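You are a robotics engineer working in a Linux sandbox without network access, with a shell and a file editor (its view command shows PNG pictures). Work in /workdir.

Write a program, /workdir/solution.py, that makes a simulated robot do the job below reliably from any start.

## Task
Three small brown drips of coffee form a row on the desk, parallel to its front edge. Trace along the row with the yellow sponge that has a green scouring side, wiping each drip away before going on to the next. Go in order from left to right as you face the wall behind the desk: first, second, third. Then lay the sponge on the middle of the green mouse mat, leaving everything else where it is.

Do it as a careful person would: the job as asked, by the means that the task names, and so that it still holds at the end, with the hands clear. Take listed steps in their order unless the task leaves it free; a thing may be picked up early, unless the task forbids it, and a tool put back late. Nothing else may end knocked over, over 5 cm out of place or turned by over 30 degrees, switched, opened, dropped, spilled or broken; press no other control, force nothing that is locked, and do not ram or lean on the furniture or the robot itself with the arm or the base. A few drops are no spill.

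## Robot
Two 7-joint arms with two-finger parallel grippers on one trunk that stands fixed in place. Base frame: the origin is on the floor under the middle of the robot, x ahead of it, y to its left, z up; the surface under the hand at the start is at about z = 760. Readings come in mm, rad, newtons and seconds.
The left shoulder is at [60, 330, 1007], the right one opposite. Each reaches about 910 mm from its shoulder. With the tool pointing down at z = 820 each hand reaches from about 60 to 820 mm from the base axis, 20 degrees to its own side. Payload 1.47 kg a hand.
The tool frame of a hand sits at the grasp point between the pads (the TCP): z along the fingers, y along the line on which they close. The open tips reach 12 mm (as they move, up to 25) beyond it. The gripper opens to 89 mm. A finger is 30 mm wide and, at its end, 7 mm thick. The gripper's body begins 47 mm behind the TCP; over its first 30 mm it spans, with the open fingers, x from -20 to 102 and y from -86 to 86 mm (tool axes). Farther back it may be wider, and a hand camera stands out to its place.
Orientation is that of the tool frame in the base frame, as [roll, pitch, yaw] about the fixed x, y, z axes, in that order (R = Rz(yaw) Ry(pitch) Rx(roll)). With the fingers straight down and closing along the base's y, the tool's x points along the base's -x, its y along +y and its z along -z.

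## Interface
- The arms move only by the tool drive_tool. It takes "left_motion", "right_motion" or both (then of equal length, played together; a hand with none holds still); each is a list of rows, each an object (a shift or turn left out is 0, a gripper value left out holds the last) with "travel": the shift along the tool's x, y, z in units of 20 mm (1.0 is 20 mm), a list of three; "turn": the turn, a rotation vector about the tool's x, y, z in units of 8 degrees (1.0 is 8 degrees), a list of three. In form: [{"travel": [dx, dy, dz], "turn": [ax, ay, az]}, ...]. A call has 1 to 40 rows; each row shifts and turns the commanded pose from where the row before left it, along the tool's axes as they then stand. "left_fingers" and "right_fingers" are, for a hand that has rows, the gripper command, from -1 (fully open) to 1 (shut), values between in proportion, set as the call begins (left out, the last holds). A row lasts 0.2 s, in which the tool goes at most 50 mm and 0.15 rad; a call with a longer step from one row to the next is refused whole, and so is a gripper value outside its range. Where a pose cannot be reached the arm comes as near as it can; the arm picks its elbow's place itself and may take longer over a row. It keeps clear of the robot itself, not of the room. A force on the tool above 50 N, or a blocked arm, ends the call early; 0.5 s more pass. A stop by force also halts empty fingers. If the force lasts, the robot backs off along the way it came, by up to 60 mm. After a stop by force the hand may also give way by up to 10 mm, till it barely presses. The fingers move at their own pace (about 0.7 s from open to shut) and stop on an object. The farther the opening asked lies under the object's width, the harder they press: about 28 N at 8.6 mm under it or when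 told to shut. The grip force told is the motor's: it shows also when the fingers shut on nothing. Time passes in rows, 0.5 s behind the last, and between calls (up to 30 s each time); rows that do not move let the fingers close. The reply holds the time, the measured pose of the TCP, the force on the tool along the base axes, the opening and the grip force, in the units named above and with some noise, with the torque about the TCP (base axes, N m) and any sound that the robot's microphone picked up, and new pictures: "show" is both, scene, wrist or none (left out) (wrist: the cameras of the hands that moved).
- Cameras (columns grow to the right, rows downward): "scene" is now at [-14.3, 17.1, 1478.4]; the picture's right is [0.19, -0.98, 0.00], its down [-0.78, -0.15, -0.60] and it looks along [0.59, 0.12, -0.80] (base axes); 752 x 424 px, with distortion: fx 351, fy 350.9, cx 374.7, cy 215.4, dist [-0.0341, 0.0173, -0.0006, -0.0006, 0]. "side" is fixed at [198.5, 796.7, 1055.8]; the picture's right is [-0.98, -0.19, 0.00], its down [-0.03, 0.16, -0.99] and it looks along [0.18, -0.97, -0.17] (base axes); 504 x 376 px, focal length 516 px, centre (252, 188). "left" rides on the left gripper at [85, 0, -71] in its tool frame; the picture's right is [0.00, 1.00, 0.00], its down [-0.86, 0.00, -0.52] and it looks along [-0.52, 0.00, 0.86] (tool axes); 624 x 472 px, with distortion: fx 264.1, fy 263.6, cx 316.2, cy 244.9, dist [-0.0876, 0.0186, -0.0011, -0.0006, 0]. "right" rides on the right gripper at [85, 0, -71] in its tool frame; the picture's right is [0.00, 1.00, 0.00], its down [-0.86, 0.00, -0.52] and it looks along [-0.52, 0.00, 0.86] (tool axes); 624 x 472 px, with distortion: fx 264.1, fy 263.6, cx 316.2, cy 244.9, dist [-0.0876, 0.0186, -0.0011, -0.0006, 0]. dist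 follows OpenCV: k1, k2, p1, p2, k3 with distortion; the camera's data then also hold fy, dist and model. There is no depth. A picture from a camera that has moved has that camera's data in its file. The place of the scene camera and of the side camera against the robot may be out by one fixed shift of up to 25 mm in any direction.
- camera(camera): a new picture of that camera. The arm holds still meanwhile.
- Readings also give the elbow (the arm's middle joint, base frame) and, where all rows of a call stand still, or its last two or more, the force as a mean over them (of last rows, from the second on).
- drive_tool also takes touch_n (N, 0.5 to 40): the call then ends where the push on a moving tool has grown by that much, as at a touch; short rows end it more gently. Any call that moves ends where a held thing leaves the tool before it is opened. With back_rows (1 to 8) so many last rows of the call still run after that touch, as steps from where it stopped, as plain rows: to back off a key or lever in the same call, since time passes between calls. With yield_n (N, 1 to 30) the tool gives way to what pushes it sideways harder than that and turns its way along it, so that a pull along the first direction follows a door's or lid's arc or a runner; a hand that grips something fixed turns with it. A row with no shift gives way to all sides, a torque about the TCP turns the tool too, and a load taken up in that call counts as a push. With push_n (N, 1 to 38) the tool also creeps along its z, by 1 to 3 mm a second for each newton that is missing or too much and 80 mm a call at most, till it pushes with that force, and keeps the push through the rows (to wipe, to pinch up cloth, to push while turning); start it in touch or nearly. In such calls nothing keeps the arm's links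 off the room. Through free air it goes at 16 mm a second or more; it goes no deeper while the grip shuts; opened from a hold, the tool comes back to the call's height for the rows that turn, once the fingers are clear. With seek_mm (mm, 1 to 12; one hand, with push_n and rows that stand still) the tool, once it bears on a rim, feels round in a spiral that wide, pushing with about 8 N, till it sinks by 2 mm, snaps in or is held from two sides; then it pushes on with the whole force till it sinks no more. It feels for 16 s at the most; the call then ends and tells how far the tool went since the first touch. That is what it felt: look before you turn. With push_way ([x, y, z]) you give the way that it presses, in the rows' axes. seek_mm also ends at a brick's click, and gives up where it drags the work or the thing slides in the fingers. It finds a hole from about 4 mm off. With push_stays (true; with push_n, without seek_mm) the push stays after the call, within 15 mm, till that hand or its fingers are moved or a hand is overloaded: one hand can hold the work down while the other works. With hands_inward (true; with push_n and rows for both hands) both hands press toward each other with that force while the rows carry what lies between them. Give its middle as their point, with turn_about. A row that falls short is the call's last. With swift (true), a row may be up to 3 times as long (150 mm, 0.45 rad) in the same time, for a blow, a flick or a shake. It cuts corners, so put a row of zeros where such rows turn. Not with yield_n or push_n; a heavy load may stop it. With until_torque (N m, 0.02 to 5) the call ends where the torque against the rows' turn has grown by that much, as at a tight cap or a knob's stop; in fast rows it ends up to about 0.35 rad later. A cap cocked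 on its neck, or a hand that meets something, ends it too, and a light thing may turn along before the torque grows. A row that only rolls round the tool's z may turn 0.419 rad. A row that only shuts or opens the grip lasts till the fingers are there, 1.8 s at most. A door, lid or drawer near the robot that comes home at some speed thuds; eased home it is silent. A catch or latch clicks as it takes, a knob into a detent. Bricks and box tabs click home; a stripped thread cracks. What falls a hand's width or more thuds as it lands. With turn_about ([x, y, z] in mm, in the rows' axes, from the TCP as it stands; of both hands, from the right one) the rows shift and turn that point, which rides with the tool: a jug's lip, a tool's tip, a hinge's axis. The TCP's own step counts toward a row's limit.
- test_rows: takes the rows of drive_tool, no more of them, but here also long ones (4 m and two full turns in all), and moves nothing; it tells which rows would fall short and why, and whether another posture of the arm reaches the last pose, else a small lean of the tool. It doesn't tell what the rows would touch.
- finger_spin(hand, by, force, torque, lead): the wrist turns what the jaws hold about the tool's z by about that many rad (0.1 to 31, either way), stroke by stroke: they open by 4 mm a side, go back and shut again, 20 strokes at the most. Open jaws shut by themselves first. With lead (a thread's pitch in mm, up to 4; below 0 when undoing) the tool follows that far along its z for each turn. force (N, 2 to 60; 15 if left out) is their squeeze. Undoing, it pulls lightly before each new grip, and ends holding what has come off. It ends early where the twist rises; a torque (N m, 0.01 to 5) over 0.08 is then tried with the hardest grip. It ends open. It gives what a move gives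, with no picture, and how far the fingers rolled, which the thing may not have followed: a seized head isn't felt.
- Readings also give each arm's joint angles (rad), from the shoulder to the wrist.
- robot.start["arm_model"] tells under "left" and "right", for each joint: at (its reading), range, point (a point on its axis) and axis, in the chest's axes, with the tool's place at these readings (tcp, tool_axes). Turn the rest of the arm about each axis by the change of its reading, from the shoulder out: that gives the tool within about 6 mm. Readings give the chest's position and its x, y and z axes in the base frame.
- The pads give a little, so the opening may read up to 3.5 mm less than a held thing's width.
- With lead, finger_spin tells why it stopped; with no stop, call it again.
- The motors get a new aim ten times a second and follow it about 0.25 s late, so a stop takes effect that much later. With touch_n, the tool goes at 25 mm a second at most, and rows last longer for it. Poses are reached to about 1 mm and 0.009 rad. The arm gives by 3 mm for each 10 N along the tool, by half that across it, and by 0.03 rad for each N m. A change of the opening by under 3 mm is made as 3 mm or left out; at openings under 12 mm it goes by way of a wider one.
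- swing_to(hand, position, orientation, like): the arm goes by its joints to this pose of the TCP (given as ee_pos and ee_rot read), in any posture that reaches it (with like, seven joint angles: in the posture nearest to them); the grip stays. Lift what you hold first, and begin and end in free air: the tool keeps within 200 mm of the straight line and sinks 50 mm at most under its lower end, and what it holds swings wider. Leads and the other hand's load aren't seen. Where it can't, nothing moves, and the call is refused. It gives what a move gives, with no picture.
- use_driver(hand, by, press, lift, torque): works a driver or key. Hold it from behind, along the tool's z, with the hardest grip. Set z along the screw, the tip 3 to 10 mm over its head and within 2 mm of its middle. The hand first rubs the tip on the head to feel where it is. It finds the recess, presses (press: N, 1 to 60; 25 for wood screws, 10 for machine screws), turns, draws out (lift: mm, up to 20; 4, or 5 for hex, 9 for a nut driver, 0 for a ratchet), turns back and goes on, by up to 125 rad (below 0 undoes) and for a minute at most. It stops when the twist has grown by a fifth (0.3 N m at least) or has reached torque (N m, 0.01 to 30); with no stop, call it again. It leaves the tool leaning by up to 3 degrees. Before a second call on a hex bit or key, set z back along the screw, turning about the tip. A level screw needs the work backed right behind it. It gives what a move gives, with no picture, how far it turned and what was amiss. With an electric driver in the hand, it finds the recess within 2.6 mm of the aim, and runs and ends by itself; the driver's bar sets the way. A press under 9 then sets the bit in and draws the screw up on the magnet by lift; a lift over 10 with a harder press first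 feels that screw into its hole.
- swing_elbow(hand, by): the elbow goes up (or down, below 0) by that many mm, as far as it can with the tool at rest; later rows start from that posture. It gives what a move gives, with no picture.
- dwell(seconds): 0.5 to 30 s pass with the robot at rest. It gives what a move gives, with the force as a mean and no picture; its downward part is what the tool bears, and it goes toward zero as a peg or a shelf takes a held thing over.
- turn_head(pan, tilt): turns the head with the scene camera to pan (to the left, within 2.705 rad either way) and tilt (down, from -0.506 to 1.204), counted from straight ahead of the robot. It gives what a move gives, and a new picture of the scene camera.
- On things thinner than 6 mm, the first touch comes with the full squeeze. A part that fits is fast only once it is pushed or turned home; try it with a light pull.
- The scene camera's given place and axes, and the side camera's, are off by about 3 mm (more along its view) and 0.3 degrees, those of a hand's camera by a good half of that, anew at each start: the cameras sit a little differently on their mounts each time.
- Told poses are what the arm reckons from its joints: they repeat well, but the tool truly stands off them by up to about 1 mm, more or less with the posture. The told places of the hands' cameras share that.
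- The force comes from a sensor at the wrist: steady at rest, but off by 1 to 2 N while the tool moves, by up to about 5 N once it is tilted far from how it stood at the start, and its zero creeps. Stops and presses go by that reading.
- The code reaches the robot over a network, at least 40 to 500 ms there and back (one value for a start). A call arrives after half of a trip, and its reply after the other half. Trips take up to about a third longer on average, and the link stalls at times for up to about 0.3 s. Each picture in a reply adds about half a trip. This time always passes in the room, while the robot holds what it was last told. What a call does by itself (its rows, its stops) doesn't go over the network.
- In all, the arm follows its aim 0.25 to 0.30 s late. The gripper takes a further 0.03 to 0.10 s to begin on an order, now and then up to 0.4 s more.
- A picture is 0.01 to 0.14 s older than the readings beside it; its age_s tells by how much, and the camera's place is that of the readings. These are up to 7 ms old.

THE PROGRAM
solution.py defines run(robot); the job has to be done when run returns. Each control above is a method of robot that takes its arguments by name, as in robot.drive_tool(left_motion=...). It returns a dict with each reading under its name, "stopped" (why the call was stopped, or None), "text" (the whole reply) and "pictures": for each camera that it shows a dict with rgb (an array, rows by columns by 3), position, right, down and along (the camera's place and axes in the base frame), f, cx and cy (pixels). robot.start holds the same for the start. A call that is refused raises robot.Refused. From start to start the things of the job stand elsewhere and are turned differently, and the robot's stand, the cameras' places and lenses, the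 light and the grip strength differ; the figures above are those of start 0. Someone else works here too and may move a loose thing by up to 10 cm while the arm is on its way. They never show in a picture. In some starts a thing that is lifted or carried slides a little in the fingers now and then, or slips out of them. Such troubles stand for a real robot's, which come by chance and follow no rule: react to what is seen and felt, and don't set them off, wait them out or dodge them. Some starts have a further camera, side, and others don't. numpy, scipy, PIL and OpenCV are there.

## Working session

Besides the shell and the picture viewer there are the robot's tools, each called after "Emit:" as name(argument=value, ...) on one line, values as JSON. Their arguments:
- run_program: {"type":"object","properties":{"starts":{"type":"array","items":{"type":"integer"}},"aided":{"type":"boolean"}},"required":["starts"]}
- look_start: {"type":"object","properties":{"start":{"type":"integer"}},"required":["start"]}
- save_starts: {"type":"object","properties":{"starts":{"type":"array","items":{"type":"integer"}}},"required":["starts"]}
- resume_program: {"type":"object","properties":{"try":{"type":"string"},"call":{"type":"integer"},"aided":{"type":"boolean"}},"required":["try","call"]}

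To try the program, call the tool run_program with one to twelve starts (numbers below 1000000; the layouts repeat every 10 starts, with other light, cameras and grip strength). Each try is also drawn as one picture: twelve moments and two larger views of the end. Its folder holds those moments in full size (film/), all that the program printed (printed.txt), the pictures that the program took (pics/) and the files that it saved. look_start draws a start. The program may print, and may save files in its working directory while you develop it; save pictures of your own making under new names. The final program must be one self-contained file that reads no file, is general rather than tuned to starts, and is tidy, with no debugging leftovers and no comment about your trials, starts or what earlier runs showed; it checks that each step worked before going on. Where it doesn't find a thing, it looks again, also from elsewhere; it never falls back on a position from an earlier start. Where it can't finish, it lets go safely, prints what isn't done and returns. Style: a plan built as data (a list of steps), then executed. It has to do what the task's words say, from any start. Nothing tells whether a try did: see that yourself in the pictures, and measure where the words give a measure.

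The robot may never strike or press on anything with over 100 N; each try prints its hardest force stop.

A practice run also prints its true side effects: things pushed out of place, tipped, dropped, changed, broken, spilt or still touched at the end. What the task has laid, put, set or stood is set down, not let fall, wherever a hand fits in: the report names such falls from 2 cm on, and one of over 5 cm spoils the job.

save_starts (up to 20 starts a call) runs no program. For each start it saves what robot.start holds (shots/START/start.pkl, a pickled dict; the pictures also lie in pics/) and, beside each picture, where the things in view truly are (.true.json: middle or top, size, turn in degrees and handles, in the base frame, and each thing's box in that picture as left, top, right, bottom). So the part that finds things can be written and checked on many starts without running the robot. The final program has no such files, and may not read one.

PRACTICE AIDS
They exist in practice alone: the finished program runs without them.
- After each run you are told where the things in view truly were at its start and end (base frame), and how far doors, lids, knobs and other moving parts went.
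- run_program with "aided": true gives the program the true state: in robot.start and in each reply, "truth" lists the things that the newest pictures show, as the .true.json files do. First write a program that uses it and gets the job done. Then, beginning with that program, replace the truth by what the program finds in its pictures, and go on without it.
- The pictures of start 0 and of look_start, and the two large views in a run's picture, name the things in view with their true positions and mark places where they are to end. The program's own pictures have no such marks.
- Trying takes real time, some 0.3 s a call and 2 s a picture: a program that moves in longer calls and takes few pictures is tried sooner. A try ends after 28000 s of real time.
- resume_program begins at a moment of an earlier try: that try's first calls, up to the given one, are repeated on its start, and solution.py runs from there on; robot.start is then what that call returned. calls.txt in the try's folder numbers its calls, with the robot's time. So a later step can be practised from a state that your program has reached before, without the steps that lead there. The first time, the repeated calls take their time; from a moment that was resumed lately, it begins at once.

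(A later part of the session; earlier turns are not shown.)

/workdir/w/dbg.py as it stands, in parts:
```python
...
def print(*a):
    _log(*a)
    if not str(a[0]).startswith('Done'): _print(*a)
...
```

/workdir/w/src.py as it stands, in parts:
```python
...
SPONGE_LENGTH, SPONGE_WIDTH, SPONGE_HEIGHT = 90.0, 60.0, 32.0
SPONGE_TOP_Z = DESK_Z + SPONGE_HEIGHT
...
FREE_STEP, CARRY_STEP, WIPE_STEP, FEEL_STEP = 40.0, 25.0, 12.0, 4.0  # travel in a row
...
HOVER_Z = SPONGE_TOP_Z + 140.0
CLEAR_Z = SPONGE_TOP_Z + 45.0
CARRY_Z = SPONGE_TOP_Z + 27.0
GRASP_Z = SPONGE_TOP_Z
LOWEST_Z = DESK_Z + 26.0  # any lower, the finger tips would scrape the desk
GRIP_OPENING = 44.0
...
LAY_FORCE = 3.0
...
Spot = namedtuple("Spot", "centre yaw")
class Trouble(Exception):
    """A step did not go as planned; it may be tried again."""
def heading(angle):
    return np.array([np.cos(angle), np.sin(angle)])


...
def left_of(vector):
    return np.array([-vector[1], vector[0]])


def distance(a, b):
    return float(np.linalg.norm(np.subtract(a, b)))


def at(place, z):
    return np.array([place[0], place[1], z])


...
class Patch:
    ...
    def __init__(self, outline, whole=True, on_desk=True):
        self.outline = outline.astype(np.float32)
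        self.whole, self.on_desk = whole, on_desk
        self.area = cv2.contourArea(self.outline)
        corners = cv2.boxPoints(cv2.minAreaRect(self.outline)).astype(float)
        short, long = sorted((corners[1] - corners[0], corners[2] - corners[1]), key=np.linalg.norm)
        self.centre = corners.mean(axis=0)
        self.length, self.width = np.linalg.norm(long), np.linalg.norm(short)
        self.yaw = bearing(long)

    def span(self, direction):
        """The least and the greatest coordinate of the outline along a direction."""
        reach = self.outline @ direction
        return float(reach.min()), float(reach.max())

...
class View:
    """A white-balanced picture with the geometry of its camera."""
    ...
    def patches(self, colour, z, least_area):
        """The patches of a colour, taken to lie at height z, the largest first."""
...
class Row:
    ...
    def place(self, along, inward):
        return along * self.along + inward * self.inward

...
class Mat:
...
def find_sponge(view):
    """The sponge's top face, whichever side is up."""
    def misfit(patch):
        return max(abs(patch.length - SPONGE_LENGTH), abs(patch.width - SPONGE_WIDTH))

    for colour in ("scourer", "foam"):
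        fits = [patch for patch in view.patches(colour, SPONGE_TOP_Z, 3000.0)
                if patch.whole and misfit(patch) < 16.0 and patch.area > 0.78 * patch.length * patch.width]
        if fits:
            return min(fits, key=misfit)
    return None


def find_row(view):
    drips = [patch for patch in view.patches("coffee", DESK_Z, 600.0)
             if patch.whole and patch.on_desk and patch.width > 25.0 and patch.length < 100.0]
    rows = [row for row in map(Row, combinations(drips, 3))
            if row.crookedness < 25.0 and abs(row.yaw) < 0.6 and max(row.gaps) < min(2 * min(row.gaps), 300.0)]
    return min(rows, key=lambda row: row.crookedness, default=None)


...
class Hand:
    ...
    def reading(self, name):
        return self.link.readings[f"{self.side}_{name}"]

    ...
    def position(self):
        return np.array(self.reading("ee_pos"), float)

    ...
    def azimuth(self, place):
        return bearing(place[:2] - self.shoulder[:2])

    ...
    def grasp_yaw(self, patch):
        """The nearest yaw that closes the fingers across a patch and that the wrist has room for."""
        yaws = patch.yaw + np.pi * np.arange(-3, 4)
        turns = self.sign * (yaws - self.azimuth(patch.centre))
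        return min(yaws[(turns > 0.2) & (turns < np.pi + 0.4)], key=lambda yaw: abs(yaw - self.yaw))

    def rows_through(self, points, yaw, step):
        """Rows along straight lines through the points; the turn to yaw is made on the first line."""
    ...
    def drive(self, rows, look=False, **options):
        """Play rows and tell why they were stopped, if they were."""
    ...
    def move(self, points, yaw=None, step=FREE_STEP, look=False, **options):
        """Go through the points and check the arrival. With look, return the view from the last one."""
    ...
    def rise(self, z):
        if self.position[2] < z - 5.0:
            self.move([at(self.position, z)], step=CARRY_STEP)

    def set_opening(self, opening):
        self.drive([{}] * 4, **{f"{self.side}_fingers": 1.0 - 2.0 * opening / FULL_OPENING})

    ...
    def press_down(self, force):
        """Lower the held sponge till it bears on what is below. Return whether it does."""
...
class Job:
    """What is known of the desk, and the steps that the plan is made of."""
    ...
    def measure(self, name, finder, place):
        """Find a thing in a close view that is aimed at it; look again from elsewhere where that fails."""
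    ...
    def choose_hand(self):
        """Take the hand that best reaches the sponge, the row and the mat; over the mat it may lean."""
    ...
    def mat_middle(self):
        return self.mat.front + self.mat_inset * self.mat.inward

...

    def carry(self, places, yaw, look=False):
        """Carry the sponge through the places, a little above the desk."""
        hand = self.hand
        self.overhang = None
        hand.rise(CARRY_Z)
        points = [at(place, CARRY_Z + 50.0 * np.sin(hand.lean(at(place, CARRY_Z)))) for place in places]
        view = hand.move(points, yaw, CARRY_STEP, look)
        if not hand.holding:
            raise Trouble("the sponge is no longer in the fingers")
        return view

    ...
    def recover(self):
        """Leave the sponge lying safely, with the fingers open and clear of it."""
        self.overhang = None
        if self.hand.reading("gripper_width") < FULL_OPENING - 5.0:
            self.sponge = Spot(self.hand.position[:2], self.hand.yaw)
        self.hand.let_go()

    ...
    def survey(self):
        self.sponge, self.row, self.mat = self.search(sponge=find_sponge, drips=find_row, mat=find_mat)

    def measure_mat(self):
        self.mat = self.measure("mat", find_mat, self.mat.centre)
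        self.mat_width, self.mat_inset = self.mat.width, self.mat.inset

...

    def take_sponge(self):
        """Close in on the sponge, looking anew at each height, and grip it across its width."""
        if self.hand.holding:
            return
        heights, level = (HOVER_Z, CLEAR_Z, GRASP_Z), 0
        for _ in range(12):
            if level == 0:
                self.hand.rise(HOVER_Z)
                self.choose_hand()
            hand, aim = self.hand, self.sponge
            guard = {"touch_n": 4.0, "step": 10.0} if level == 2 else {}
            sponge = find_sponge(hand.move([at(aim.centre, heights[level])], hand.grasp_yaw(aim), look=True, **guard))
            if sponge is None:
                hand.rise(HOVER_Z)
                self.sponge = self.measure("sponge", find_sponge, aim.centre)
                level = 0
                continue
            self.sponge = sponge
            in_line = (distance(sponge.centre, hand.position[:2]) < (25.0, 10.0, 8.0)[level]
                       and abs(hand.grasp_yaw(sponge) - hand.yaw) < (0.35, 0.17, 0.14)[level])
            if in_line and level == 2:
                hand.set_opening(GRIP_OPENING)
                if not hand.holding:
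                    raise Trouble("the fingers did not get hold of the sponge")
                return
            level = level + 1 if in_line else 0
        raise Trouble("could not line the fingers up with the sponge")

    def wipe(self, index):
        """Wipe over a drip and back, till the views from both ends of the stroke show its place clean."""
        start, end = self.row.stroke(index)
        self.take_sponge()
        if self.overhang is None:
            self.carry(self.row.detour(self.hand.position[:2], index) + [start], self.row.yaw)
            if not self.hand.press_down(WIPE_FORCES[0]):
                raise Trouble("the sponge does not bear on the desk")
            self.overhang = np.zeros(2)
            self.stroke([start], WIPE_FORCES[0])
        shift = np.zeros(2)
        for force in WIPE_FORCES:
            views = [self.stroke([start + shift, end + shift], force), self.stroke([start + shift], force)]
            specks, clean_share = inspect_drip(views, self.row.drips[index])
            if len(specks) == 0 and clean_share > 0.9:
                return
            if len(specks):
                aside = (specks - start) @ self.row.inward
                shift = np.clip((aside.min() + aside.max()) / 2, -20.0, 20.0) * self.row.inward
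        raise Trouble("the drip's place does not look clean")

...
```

View /workdir/w/t.png

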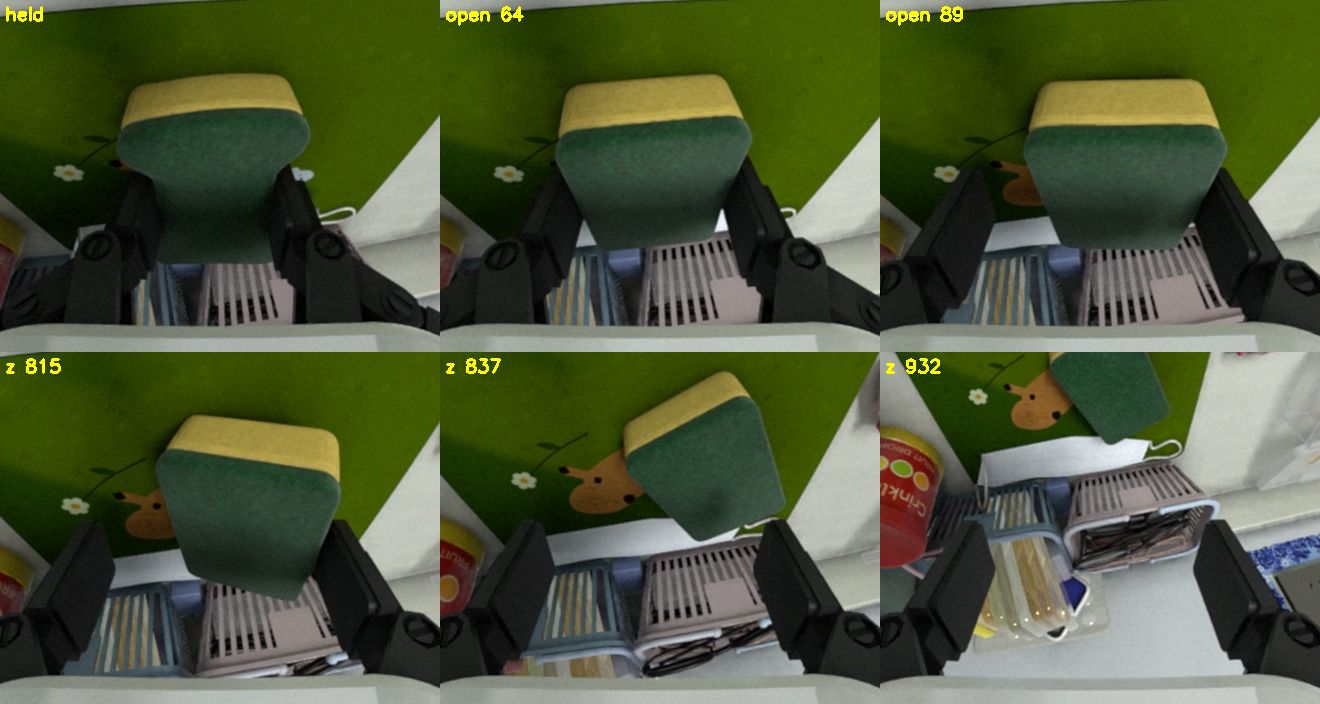

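```bash
cd /workdir && python - <<'E'
s=open('w/src.py').read()
def rep(a,b):
    global s
    assert s.count(a)==1,(s.count(a),a)
    s=s.replace(a,b)
rep('''def find_row(view):
''','''def sponge_lies_at(view, place, yaw):
    """Whether a hand's view shows the sponge at a place. Its far end, in the hand's shadow, is not relied on."""
    along, across = heading(yaw), left_of(heading(yaw))
    for colour in ("scourer", "foam"):
        for patch in view.patches(colour, SPONGE_TOP_Z, 1500.0):
            right, left = patch.span(across)
            centre = (patch.span(along)[0] + SPONGE_LENGTH / 2) * along + (right + left) / 2 * across
            if distance(centre, place) < 9.0 and abs(left - right - SPONGE_WIDTH) < 12.0:
                return True
    return False


def find_row(view):
''')
a=s.index('    def take_sponge(self):'); b=s.index('    def wipe(self, index):')
s=s[:a]+'''    def take_sponge(self):
        """Put the fingers around the sponge, check that it is still there, and grip it across its width."""
        if self.hand.holding:
            return
        self.line_up()
        hand = self.hand
        view = hand.move([at(self.sponge.centre, GRASP_Z)], hand.grasp_yaw(self.sponge), 10.0, look=True, touch_n=4.0)
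        if not sponge_lies_at(view, hand.position[:2], hand.yaw):
            raise Trouble("the sponge is not between the fingers")
        hand.set_opening(GRIP_OPENING)
        if not hand.holding:
            raise Trouble("the fingers did not get hold of the sponge")

'''+s[b:]
rep('''    def carry(self, places, yaw, look=False):
''','''    def line_up(self):
        """Close in on the sponge from above, looking anew at each height; start over where it is not as expected."""
        for _ in range(4):
            self.hand.rise(HOVER_Z)
            self.choose_hand()
            hand = self.hand
            for z, most_shift, most_turn in ((HOVER_Z, 25.0, 0.35), (CLEAR_Z, 10.0, 0.17)):
                aim, yaw = self.sponge.centre, hand.grasp_yaw(self.sponge)
                seen = find_sponge(hand.move([at(aim, z)], yaw, look=True))
                self.sponge = seen or self.measure("sponge", find_sponge, aim)
                if not seen or distance(seen.centre, aim) > most_shift or abs(hand.grasp_yaw(seen) - yaw) > most_turn:
                    break
            else:
                return
        raise Trouble("could not line the fingers up with the sponge")

    def carry(self, places, yaw, look=False):
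''')
rep('''                if patch.whole and misfit(patch) < 16.0 and patch.area > 0.78 * patch.length * patch.width]
''','''                if patch.whole and misfit(patch) < 16.0 and patch.hull_area > 0.78 * patch.length * patch.width]
''')
rep('''        self.area = cv2.contourArea(self.outline)
''','''        self.area, self.hull_area = cv2.contourArea(self.outline), cv2.contourArea(cv2.convexHull(self.outline))
''')
open('w/src.py','w').write(s)
E
cat > w/p_rel.py <<'E'

def run(robot):
    global WRIST_RANGE
    job = Job(robot); job.survey(); job.measure_mat(); h = job.hand
    def tr():
        t = [x for x in job.link.readings.get('truth', []) if x['name'] == 'sponge']
        return np.array(t[0]['centre']) if t else None
    for far, aligned, mode in VARIANTS:
        try:
            WRIST_RANGE = (140.0, 640.0)
            job.take_sponge(); h = job.hand
            middle = job.mat_middle()
            job.carry([middle - [60, 0]], -0.05)
            WRIST_RANGE = (140.0, far)
            yaw = h.azimuth(middle) - 0.2 if aligned else -0.05
            lean = h.lean(at(middle, CARRY_Z))
            job.carry([middle - 35.0 * np.sin(lean) * heading(h.azimuth(middle))], yaw)
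            if mode == 'loose':
                h.set_opening(54.0)
                h.drive(h.rows_through([at(h.position, LOWEST_Z)], None, FEEL_STEP), touch_n=1.5)
            elif mode == 'touch':
                h.drive(h.rows_through([at(h.position, LOWEST_Z)], None, FEEL_STEP), touch_n=1.5)
            else:
                h.press_down(6.0 if mode == 'firm' else LAY_FORCE)
            z = h.position[2]
            if mode != 'fast': h.set_opening(64.0)
            h.drive([{}] * 4, look=True, right_fingers=-1); a = tr()
            h.rise(CLEAR_Z); h.move([at(h.position, HOVER_Z - 30)], look=True); b = tr()
            print(f'lean {np.degrees(lean):.0f} aligned {aligned} {mode} z {z}: opened', (a - at(middle, 778)).round(), 'risen', (b - at(middle, 778)).round())
            job.sponge = Spot(b[:2], h.yaw)
        except Trouble as t:
            print(far, aligned, mode, t); job.recover()
VARIANTS = [(590, 0, 'push'), (565, 0, 'push'), (565, 1, 'push'), (565, 1, 'touch'), (565, 0, 'touch'), (565, 0, 'loose'), (565, 0, 'firm'), (565, 0, 'fast'), (565, 1, 'firm'), (565, 1, 'push'), (565, 0, 'push')]
E
cat w/src.py w/p_rel.py > solution.py && python -c "import solution"
```

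```text
(no output)
```

Emit:
run_program(starts=[2], aided=true)

```text
start 2: the program ran to its end; ended at 323 s after 162 calls; force stops 0; side effects: none; picture: runs/015_start2/film.png
truly, at the start (base frame, mm): sponge middle [424.0, -174.0, 776.0]; green mouse mat top [695.0, -60.0, 762.0], turned -90.0 degrees; silver bow hair clip middle [521.0, 233.0, 767.0], turned -33.0 degrees; cream spotted bow hair clip middle [513.0, 258.0, 772.0], turned -2.0 degrees; cream spotted bow hair clip jaw middle [510.0, 253.0, 767.0], turned to -0.0 degrees (shut 0.0, open 24.0); silver bow hair clip jaw middle [518.0, 234.0, 761.0], turned to -0.0 degrees (shut 0.0, open 24.0); white plush rabbit middle [565.0, 88.0, 777.0]; pink bear hair clip middle [541.0, 282.0, 768.0], turned -89.0 degrees; pink flat hair clip jaw middle [582.0, 231.0, 772.0], turned to -0.0 degrees (shut 0.0, open 26.0); long pale pink hair clip middle [562.0, 262.0, 766.0], turned 1.0 degrees; pink flat hair clip middle [575.0, 232.0, 766.0], turned 171.0 degrees; blue flat hair clip middle [573.0, 221.0, 761.0], turned -167.0 degrees; blue flat hair clip jaw middle [581.0, 223.0, 765.0], turned to -0.0 degrees (shut 0.0, open 26.0); pink bear hair clip jaw middle [542.0, 281.0, 761.0], turned to -0.0 degrees (shut 0.0, open 24.0); white plush rabbit hair clip middle [566.0, 87.0, 765.0], turned -22.0 degrees; long pale pink hair clip jaw middle [561.0, 262.0, 761.0], turned to -0.0 degrees (shut 0.0, open 24.0)
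truly, at the end (base frame, mm): sponge middle [701.0, -56.0, 778.0]; green mouse mat top [695.0, -60.0, 762.0], turned -90.0 degrees; green mouse mat middle [726.0, -55.0, 761.0], turned -92.0 degrees; white face mask middle [799.0, -74.0, 763.0], its own corners [[775.0, -32.0, 762.0], [769.0, -154.0, 764.0], [821.0, -161.0, 763.0], [824.0, 13.0, 764.0]], 100% lying open; dark sunglasses middle [852.0, -7.0, 820.0], turned -90.0 degrees; clear phone case middle [865.0, -115.0, 840.0], turned 0.0 degrees; pink basket right handle middle [874.0, -67.0, 842.0], turned to -0.0 degrees (shut 0.0, open 100.0); mask ear loop middle [798.0, -165.0, 786.0]; black glasses middle [870.0, -15.0, 844.0], turned -89.0 degrees; dark sunglasses right arm middle [858.0, -7.0, 813.0], turned to 0.0 degrees (shut 0.0, open 88.0); yellowed phone case middle [864.0, -126.0, 837.0], turned 0.0 degrees; blue basket left handle middle [871.0, -113.0, 842.0], turned to -0.0 degrees (shut 0.0, open 100.0); black glasses left arm middle [874.0, -25.0, 833.0], turned to -0.0 degrees (shut 0.0, open 88.0); dark sunglasses left arm middle [858.0, -7.0, 808.0], turned to -0.0 degrees (shut 0.0, open 88.0); amber phone case middle [864.0, -137.0, 838.0], turned 0.0 degrees; black glasses right arm middle [875.0, -8.0, 835.0], turned to 0.0 degrees (shut 0.0, open 88.0)
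truly, parts that move: cream spotted bow hair clip jaw turns from 0 (shut) to 24 (open) degrees: -0 at the start, -0 to -0 on the way, -0 at the end; silver bow hair clip jaw turns from 0 (shut) to 24 (open) degrees: -0 at the start, -0 to -0 on the way, -0 at the end; pink flat hair clip jaw turns from 0 (shut) to 26 (open) degrees: -0 at the start, -0 to -0 on the way, -0 at the end; blue flat hair clip jaw turns from 0 (shut) to 26 (open) degrees: -0 at the start, -0 to -0 on the way, -0 at the end; pink bear hair clip jaw turns from 0 (shut) to 24 (open) degrees: -0 at the start, -0 to -0 on the way, -0 at the end; long pale pink hair clip jaw turns from 0 (shut) to 24 (open) degrees: -0 at the start, -0 to -0 on the way, -0 at the end; black flat hair clip jaw turns from 0 (shut) to 26 (open) degrees: -0 at the start, -0 to -0 on the way, -0 at the end; blue star hair clip jaw turns from 0 (shut) to 24 (open) degrees: -0 at the start, -0 to -0 on the way, -0 at the end
lean 9 aligned 0 push z 798.9: opened [-0. -0.  0.] risen [-0. -0.  0.]
lean 16 aligned 0 push z 799.2: opened [-5. -2.  0.] risen [-5. -2.  0.]
lean 16 aligned 1 push z 798.6: opened [-2. -2.  0.] risen [-2. -2.  0.]
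lean 16 aligned 1 touch z 801.2: opened [-3. -0.  0.] risen [-3. -0.  0.]
lean 16 aligned 0 touch z 800.9: opened [-4. -1.  0.] risen [-4. -1.  0.]
lean 16 aligned 0 loose z 798.8: opened [-7. -2.  0.] risen [-7. -2.  0.]
lean 16 aligned 0 firm z 795.3: opened [-5. -1.  0.] risen [-5. -1.  0.]
lean 16 aligned 0 fast z 797.7: opened [-4.  1.  0.] risen [-4.  1.  0.]
lean 16 aligned 1 firm z 796.0: opened [-3. -1.  0.] risen [-3. -1.  0.]
lean 16 aligned 1 push z 799.0: opened [-2. -1.  0.] risen [-2. -1.  0.]
lean 16 aligned 0 push z 799.0: opened [-5. -2.  0.] risen [-5. -2.  0.]
```

```bash
cd /workdir && python - <<'E'
s=open('w/p_rel.py').read()
s=s.replace("job.survey(); job.measure_mat(); h = job.hand","h = job.hand; job.mat_middle = lambda: np.array([750.0, -56.5]); job.choose_hand = lambda: None")
s=s[:s.index('VARIANTS = ')]+"VARIANTS = [(590, 1, 'push'), (590, 0, 'push'), (590, 0, 'push'), (590, 1, 'push'), (615, 0, 'push'), (615, 1, 'push'), (590, 0, 'touch'), (590, 0, 'firm'), (590, 0, 'fast'), (640, 0, 'push')]\n"
open('w/p_rel.py','w').write(s)
E
cat w/src.py w/p_rel.py > solution.py && python -c "import solution"; sed -n 26,29p runs/013_start7/calls.txt
```

```text
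26 75.3 s drive_tool
27 78.3 s drive_tool
28 79.8 s drive_tool
29 83.5 s drive_tool
```

Emit:
resume_program(try="runs/013_start7", call=28, aided=true)

```text
start 7: the program ran to its end; ended at 341 s after 134 calls; force stops 0; side effects: sponge was dropped, not set down; sponge was let fall 11 cm into its place; picture: runs/016_start7/film.png
truly, at the start (base frame, mm): sponge middle [407.0, -192.0, 776.0]; green mouse mat top [745.0, -60.0, 762.0], turned -90.0 degrees; cream spotted bow hair clip middle [563.0, 258.0, 772.0], turned -2.0 degrees; cream spotted bow hair clip jaw middle [560.0, 253.0, 767.0], turned to -0.0 degrees (shut 0.0, open 24.0); silver bow hair clip middle [571.0, 233.0, 767.0], turned -33.0 degrees; silver bow hair clip jaw middle [568.0, 234.0, 761.0], turned to -0.0 degrees (shut 0.0, open 24.0); pink bear hair clip middle [591.0, 282.0, 768.0], turned -89.0 degrees; long pale pink hair clip middle [612.0, 262.0, 766.0], turned 1.0 degrees; long pale pink hair clip jaw middle [611.0, 262.0, 761.0], turned to -0.0 degrees (shut 0.0, open 24.0); black flat hair clip jaw middle [634.0, 306.0, 776.0], turned to -0.0 degrees (shut 0.0, open 26.0); blue star hair clip middle [627.0, 289.0, 767.0], turned -99.0 degrees; pink flat hair clip jaw middle [632.0, 231.0, 772.0], turned to -0.0 degrees (shut 0.0, open 26.0); pink flat hair clip middle [625.0, 232.0, 766.0], turned 171.0 degrees; lilac flower hair clip middle [641.0, 261.0, 773.0], turned 12.0 degrees; blue star hair clip jaw middle [626.0, 289.0, 761.0], turned to -0.0 degrees (shut 0.0, open 24.0); black flat hair clip middle [640.0, 302.0, 771.0], turned -38.0 degrees
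truly, at the end (base frame, mm): sponge middle [750.0, -57.0, 778.0]; green mouse mat top [745.0, -60.0, 762.0], turned -90.0 degrees; green mouse mat middle [776.0, -55.0, 761.0], turned -92.0 degrees; white face mask middle [849.0, -74.0, 763.0], its own corners [[825.0, -32.0, 762.0], [819.0, -154.0, 764.0], [871.0, -161.0, 763.0], [874.0, 13.0, 764.0]], 100% lying open; dark sunglasses middle [902.0, -7.0, 820.0], turned -90.0 degrees; clear phone case middle [915.0, -115.0, 840.0], turned 0.0 degrees; pink basket right handle middle [924.0, -67.0, 842.0], turned to -0.0 degrees (shut 0.0, open 100.0); mask ear loop middle [848.0, -165.0, 786.0]; black glasses middle [920.0, -15.0, 844.0], turned -89.0 degrees; dark sunglasses right arm middle [908.0, -7.0, 813.0], turned to 0.0 degrees (shut 0.0, open 88.0); yellowed phone case middle [914.0, -126.0, 837.0], turned 0.0 degrees; blue basket left handle middle [921.0, -113.0, 842.0], turned to -0.0 degrees (shut 0.0, open 100.0); black glasses left arm middle [924.0, -25.0, 833.0], turned to -0.0 degrees (shut 0.0, open 88.0); amber phone case middle [914.0, -137.0, 838.0], turned 0.0 degrees; black glasses right arm middle [925.0, -8.0, 835.0], turned to 0.0 degrees (shut 0.0, open 88.0); grey card holder middle [915.0, -110.0, 812.0], turned -90.0 degrees
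truly, parts that move: cream spotted bow hair clip jaw turns from 0 (shut) to 24 (open) degrees: -0 at the start, -0 to -0 on the way, -0 at the end; silver bow hair clip jaw turns from 0 (shut) to 24 (open) degrees: -0 at the start, -0 to -0 on the way, -0 at the end; long pale pink hair clip jaw turns from 0 (shut) to 24 (open) degrees: -0 at the start, -0 to -0 on the way, -0 at the end; black flat hair clip jaw turns from 0 (shut) to 26 (open) degrees: -0 at the start, -0 to -0 on the way, -0 at the end; pink flat hair clip jaw turns from 0 (shut) to 26 (open) degrees: -0 at the start, -0 to -0 on the way, -0 at the end; blue star hair clip jaw turns from 0 (shut) to 24 (open) degrees: -0 at the start, -0 to -0 on the way, -0 at the end; blue bow hair clip jaw turns from 0 (shut) to 24 (open) degrees: -0 at the start, -0 to -0 on the way, -0 at the end; blue butterfly claw hair clip jaw turns from 0 (shut) to 52 (open) degrees: -0 at the start, -0 to -0 on the way, -0 at the end
lean 19 aligned 1 push z 801.4: opened [-1. -2.  0.] risen [-1. -2.  0.]
lean 19 aligned 0 push z 804.3: opened [-1. 10.  4.] risen [ 2. 18. 95.]
lean 19 aligned 0 push z 797.5: opened [-4. -2.  0.] risen [-4. -2.  0.]
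lean 19 aligned 1 push z 797.5: opened [-3. -2.  0.] risen [-3. -2.  0.]
lean 13 aligned 0 push z 797.1: opened [-3. -0.  0.] risen [-3. -0.  0.]
lean 13 aligned 1 push z 796.8: opened [-1. -0.  0.] risen [-1. -0.  0.]
lean 19 aligned 0 touch z 800.1: opened [-4. -2.  0.] risen [-4. -2.  0.]
lean 19 aligned 0 firm z 794.5: opened [-3. -2.  0.] risen [-3. -2.  0.]
lean 19 aligned 0 fast z 799.0: opened [-2. -2.  0.] risen [-2. -2.  0.]
lean 7 aligned 0 push z 795.8: opened [ 0. -0.  0.] risen [ 0. -0.  0.]
```

```bash
cd /workdir && cat > w/p_rel.py <<'E'

def run(robot):
    global WRIST_RANGE
    WRIST_RANGE = (140.0, 590.0)
    job = Job(robot); h = job.hands[0]
    def show(n):
        r = job.link.readings
        t = [x for x in r.get('truth', []) if x['name'] == 'sponge']
        v = View(r['pictures']['right']); across = left_of(heading(h.yaw))
        p = v.patches('scourer', SPONGE_TOP_Z, 1500.)
        print(n, h.position, h.reading('gripper_width'), h.reading('contact_force'), t and t[0]['centre'], p and np.round(np.array(p[0].span(across)) - h.position[:2] @ across, 1))
    h.drive([{}], look=True); show('now')
    for force in (6.0, 9.0):
        h.drive([{}] * 4, look=True, right_fingers=1 - 2 * 44 / 89); show('shut')
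        h.drive([{}] * 8, look=True, push_n=force); show('pushed')
        h.set_opening(64); h.drive([{}] * 4, look=True, right_fingers=-1); show('open')
    for z in (815, 837):
        h.move([at(h.position, z)], step=CARRY_STEP, look=True); show(z)
E
cat w/src.py w/p_rel.py > solution.py
```

```text
(no output)
```

Emit:
resume_program(try="runs/013_start7", call=34, aided=true)

```text
start 7: the program crashed; ended at 116 s after 10 calls; force stops 0; side effects: none; picture: runs/017_start7/film.png
truly, at the start (base frame, mm): sponge middle [407.0, -192.0, 776.0]; green mouse mat top [745.0, -60.0, 762.0], turned -90.0 degrees; cream spotted bow hair clip middle [563.0, 258.0, 772.0], turned -2.0 degrees; cream spotted bow hair clip jaw middle [560.0, 253.0, 767.0], turned to -0.0 degrees (shut 0.0, open 24.0); silver bow hair clip middle [571.0, 233.0, 767.0], turned -33.0 degrees; silver bow hair clip jaw middle [568.0, 234.0, 761.0], turned to -0.0 degrees (shut 0.0, open 24.0); pink bear hair clip middle [591.0, 282.0, 768.0], turned -89.0 degrees; long pale pink hair clip middle [612.0, 262.0, 766.0], turned 1.0 degrees; long pale pink hair clip jaw middle [611.0, 262.0, 761.0], turned to -0.0 degrees (shut 0.0, open 24.0); black flat hair clip jaw middle [634.0, 306.0, 776.0], turned to -0.0 degrees (shut 0.0, open 26.0); blue star hair clip middle [627.0, 289.0, 767.0], turned -99.0 degrees; pink flat hair clip jaw middle [632.0, 231.0, 772.0], turned to -0.0 degrees (shut 0.0, open 26.0); pink flat hair clip middle [625.0, 232.0, 766.0], turned 171.0 degrees; lilac flower hair clip middle [641.0, 261.0, 773.0], turned 12.0 degrees; blue star hair clip jaw middle [626.0, 289.0, 761.0], turned to -0.0 degrees (shut 0.0, open 24.0); black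 flat hair clip middle [640.0, 302.0, 771.0], turned -38.0 degrees
truly, at the end (base frame, mm): sponge middle [758.0, -56.0, 778.0]; green mouse mat top [745.0, -60.0, 762.0], turned -90.0 degrees; green mouse mat middle [776.0, -55.0, 761.0], turned -92.0 degrees; white face mask middle [849.0, -74.0, 763.0], its own corners [[825.0, -32.0, 762.0], [819.0, -154.0, 764.0], [871.0, -161.0, 763.0], [874.0, 13.0, 764.0]], 100% lying open; mask ear loop middle [848.0, -165.0, 786.0]; mask ear loop middle [861.0, 39.0, 764.0]; blue eraser middle [904.0, -90.0, 768.0], turned -90.0 degrees; pink plush hair clip jaw middle [706.0, 103.0, 794.0], turned to -0.0 degrees (shut 0.0, open 24.0); pink plush hair clip middle [711.0, 103.0, 790.0], turned 2.0 degrees; dark sunglasses middle [902.0, -7.0, 820.0], turned -90.0 degrees; dark sunglasses left arm middle [908.0, -7.0, 808.0], turned to -0.0 degrees (shut 0.0, open 88.0); dark sunglasses right arm middle [908.0, -7.0, 813.0], turned to 0.0 degrees (shut 0.0, open 88.0); grey card holder middle [915.0, -110.0, 812.0], turned -90.0 degrees; pink plush middle [714.0, 113.0, 773.0]; clear phone case middle [915.0, -115.0, 840.0], turned 0.0 degrees; pink basket right handle middle [924.0, -67.0, 842.0], turned to -0.0 degrees (shut 0.0, open 100.0)
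truly, parts that move: cream spotted bow hair clip jaw turns from 0 (shut) to 24 (open) degrees: -0 at the start, -0 to -0 on the way, -0 at the end; silver bow hair clip jaw turns from 0 (shut) to 24 (open) degrees: -0 at the start, -0 to -0 on the way, -0 at the end; long pale pink hair clip jaw turns from 0 (shut) to 24 (open) degrees: -0 at the start, -0 to -0 on the way, -0 at the end; black flat hair clip jaw turns from 0 (shut) to 26 (open) degrees: -0 at the start, -0 to -0 on the way, -0 at the end; pink flat hair clip jaw turns from 0 (shut) to 26 (open) degrees: -0 at the start, -0 to -0 on the way, -0 at the end; blue star hair clip jaw turns from 0 (shut) to 24 (open) degrees: -0 at the start, -0 to -0 on the way, -0 at the end; pink plush hair clip jaw turns from 0 (shut) to 24 (open) degrees: -0 at the start, -0 to -0 on the way, -0 at the end; dark sunglasses left arm turns from 0 (shut) to 88 (open) degrees: -0 at the start, -0 to -0 on the way, -0 at the end
now [741.  -60.5 800.7] 88.7 [0.5, 0.1, 0.2] [751.0, -46.0, 782.0] [-23.6  48.5]
shut [741.6 -60.3 803.8] 45.9 [-0.1, -0.2, 3.6] [752.0, -57.0, 779.0] [-30.3  32.1]
pushed [743.  -60.1 801.5] 45.9 [-0.9, -0.3, 5.3] [753.0, -57.0, 778.0] [-30.5  31.2]
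open [742.8 -60.1 803.4] 88.7 [0.2, 0.4, 0.3] [751.0, -45.0, 781.0] [-20.   51.3]
shut [743.8 -59.9 806.5] 45.9 [-0.4, -0.2, 3.2] [754.0, -56.0, 779.0] [-29.8  32.2]
pushed [746.7 -58.8 801.4] 45.6 [-1.2, -0.6, 6.8] [756.0, -55.0, 778.0] [-30.7  31.2]
open [747.9 -58.8 805. ] 88.7 [0.0, 0.1, 0.2] [758.0, -56.0, 778.0] [-32.   32.4]
Traceback (most recent call last):
  File "solution.py", line 694, in run
    h.move([at(h.position, z)], step=CARRY_STEP, look=True); show(z)
    ~~~~~~^^^^^^^^^^^^^^^^^^^^^^^^^^^^^^^^^^^^^^^^^^^^^^^^^
  File "solution.py", line 385, in move
    raise Trouble(f"the {self.side} hand fell short of {np.round(points[-1])}")
<run_path>.Trouble: the right hand fell short of [748. -59. 815.]
```

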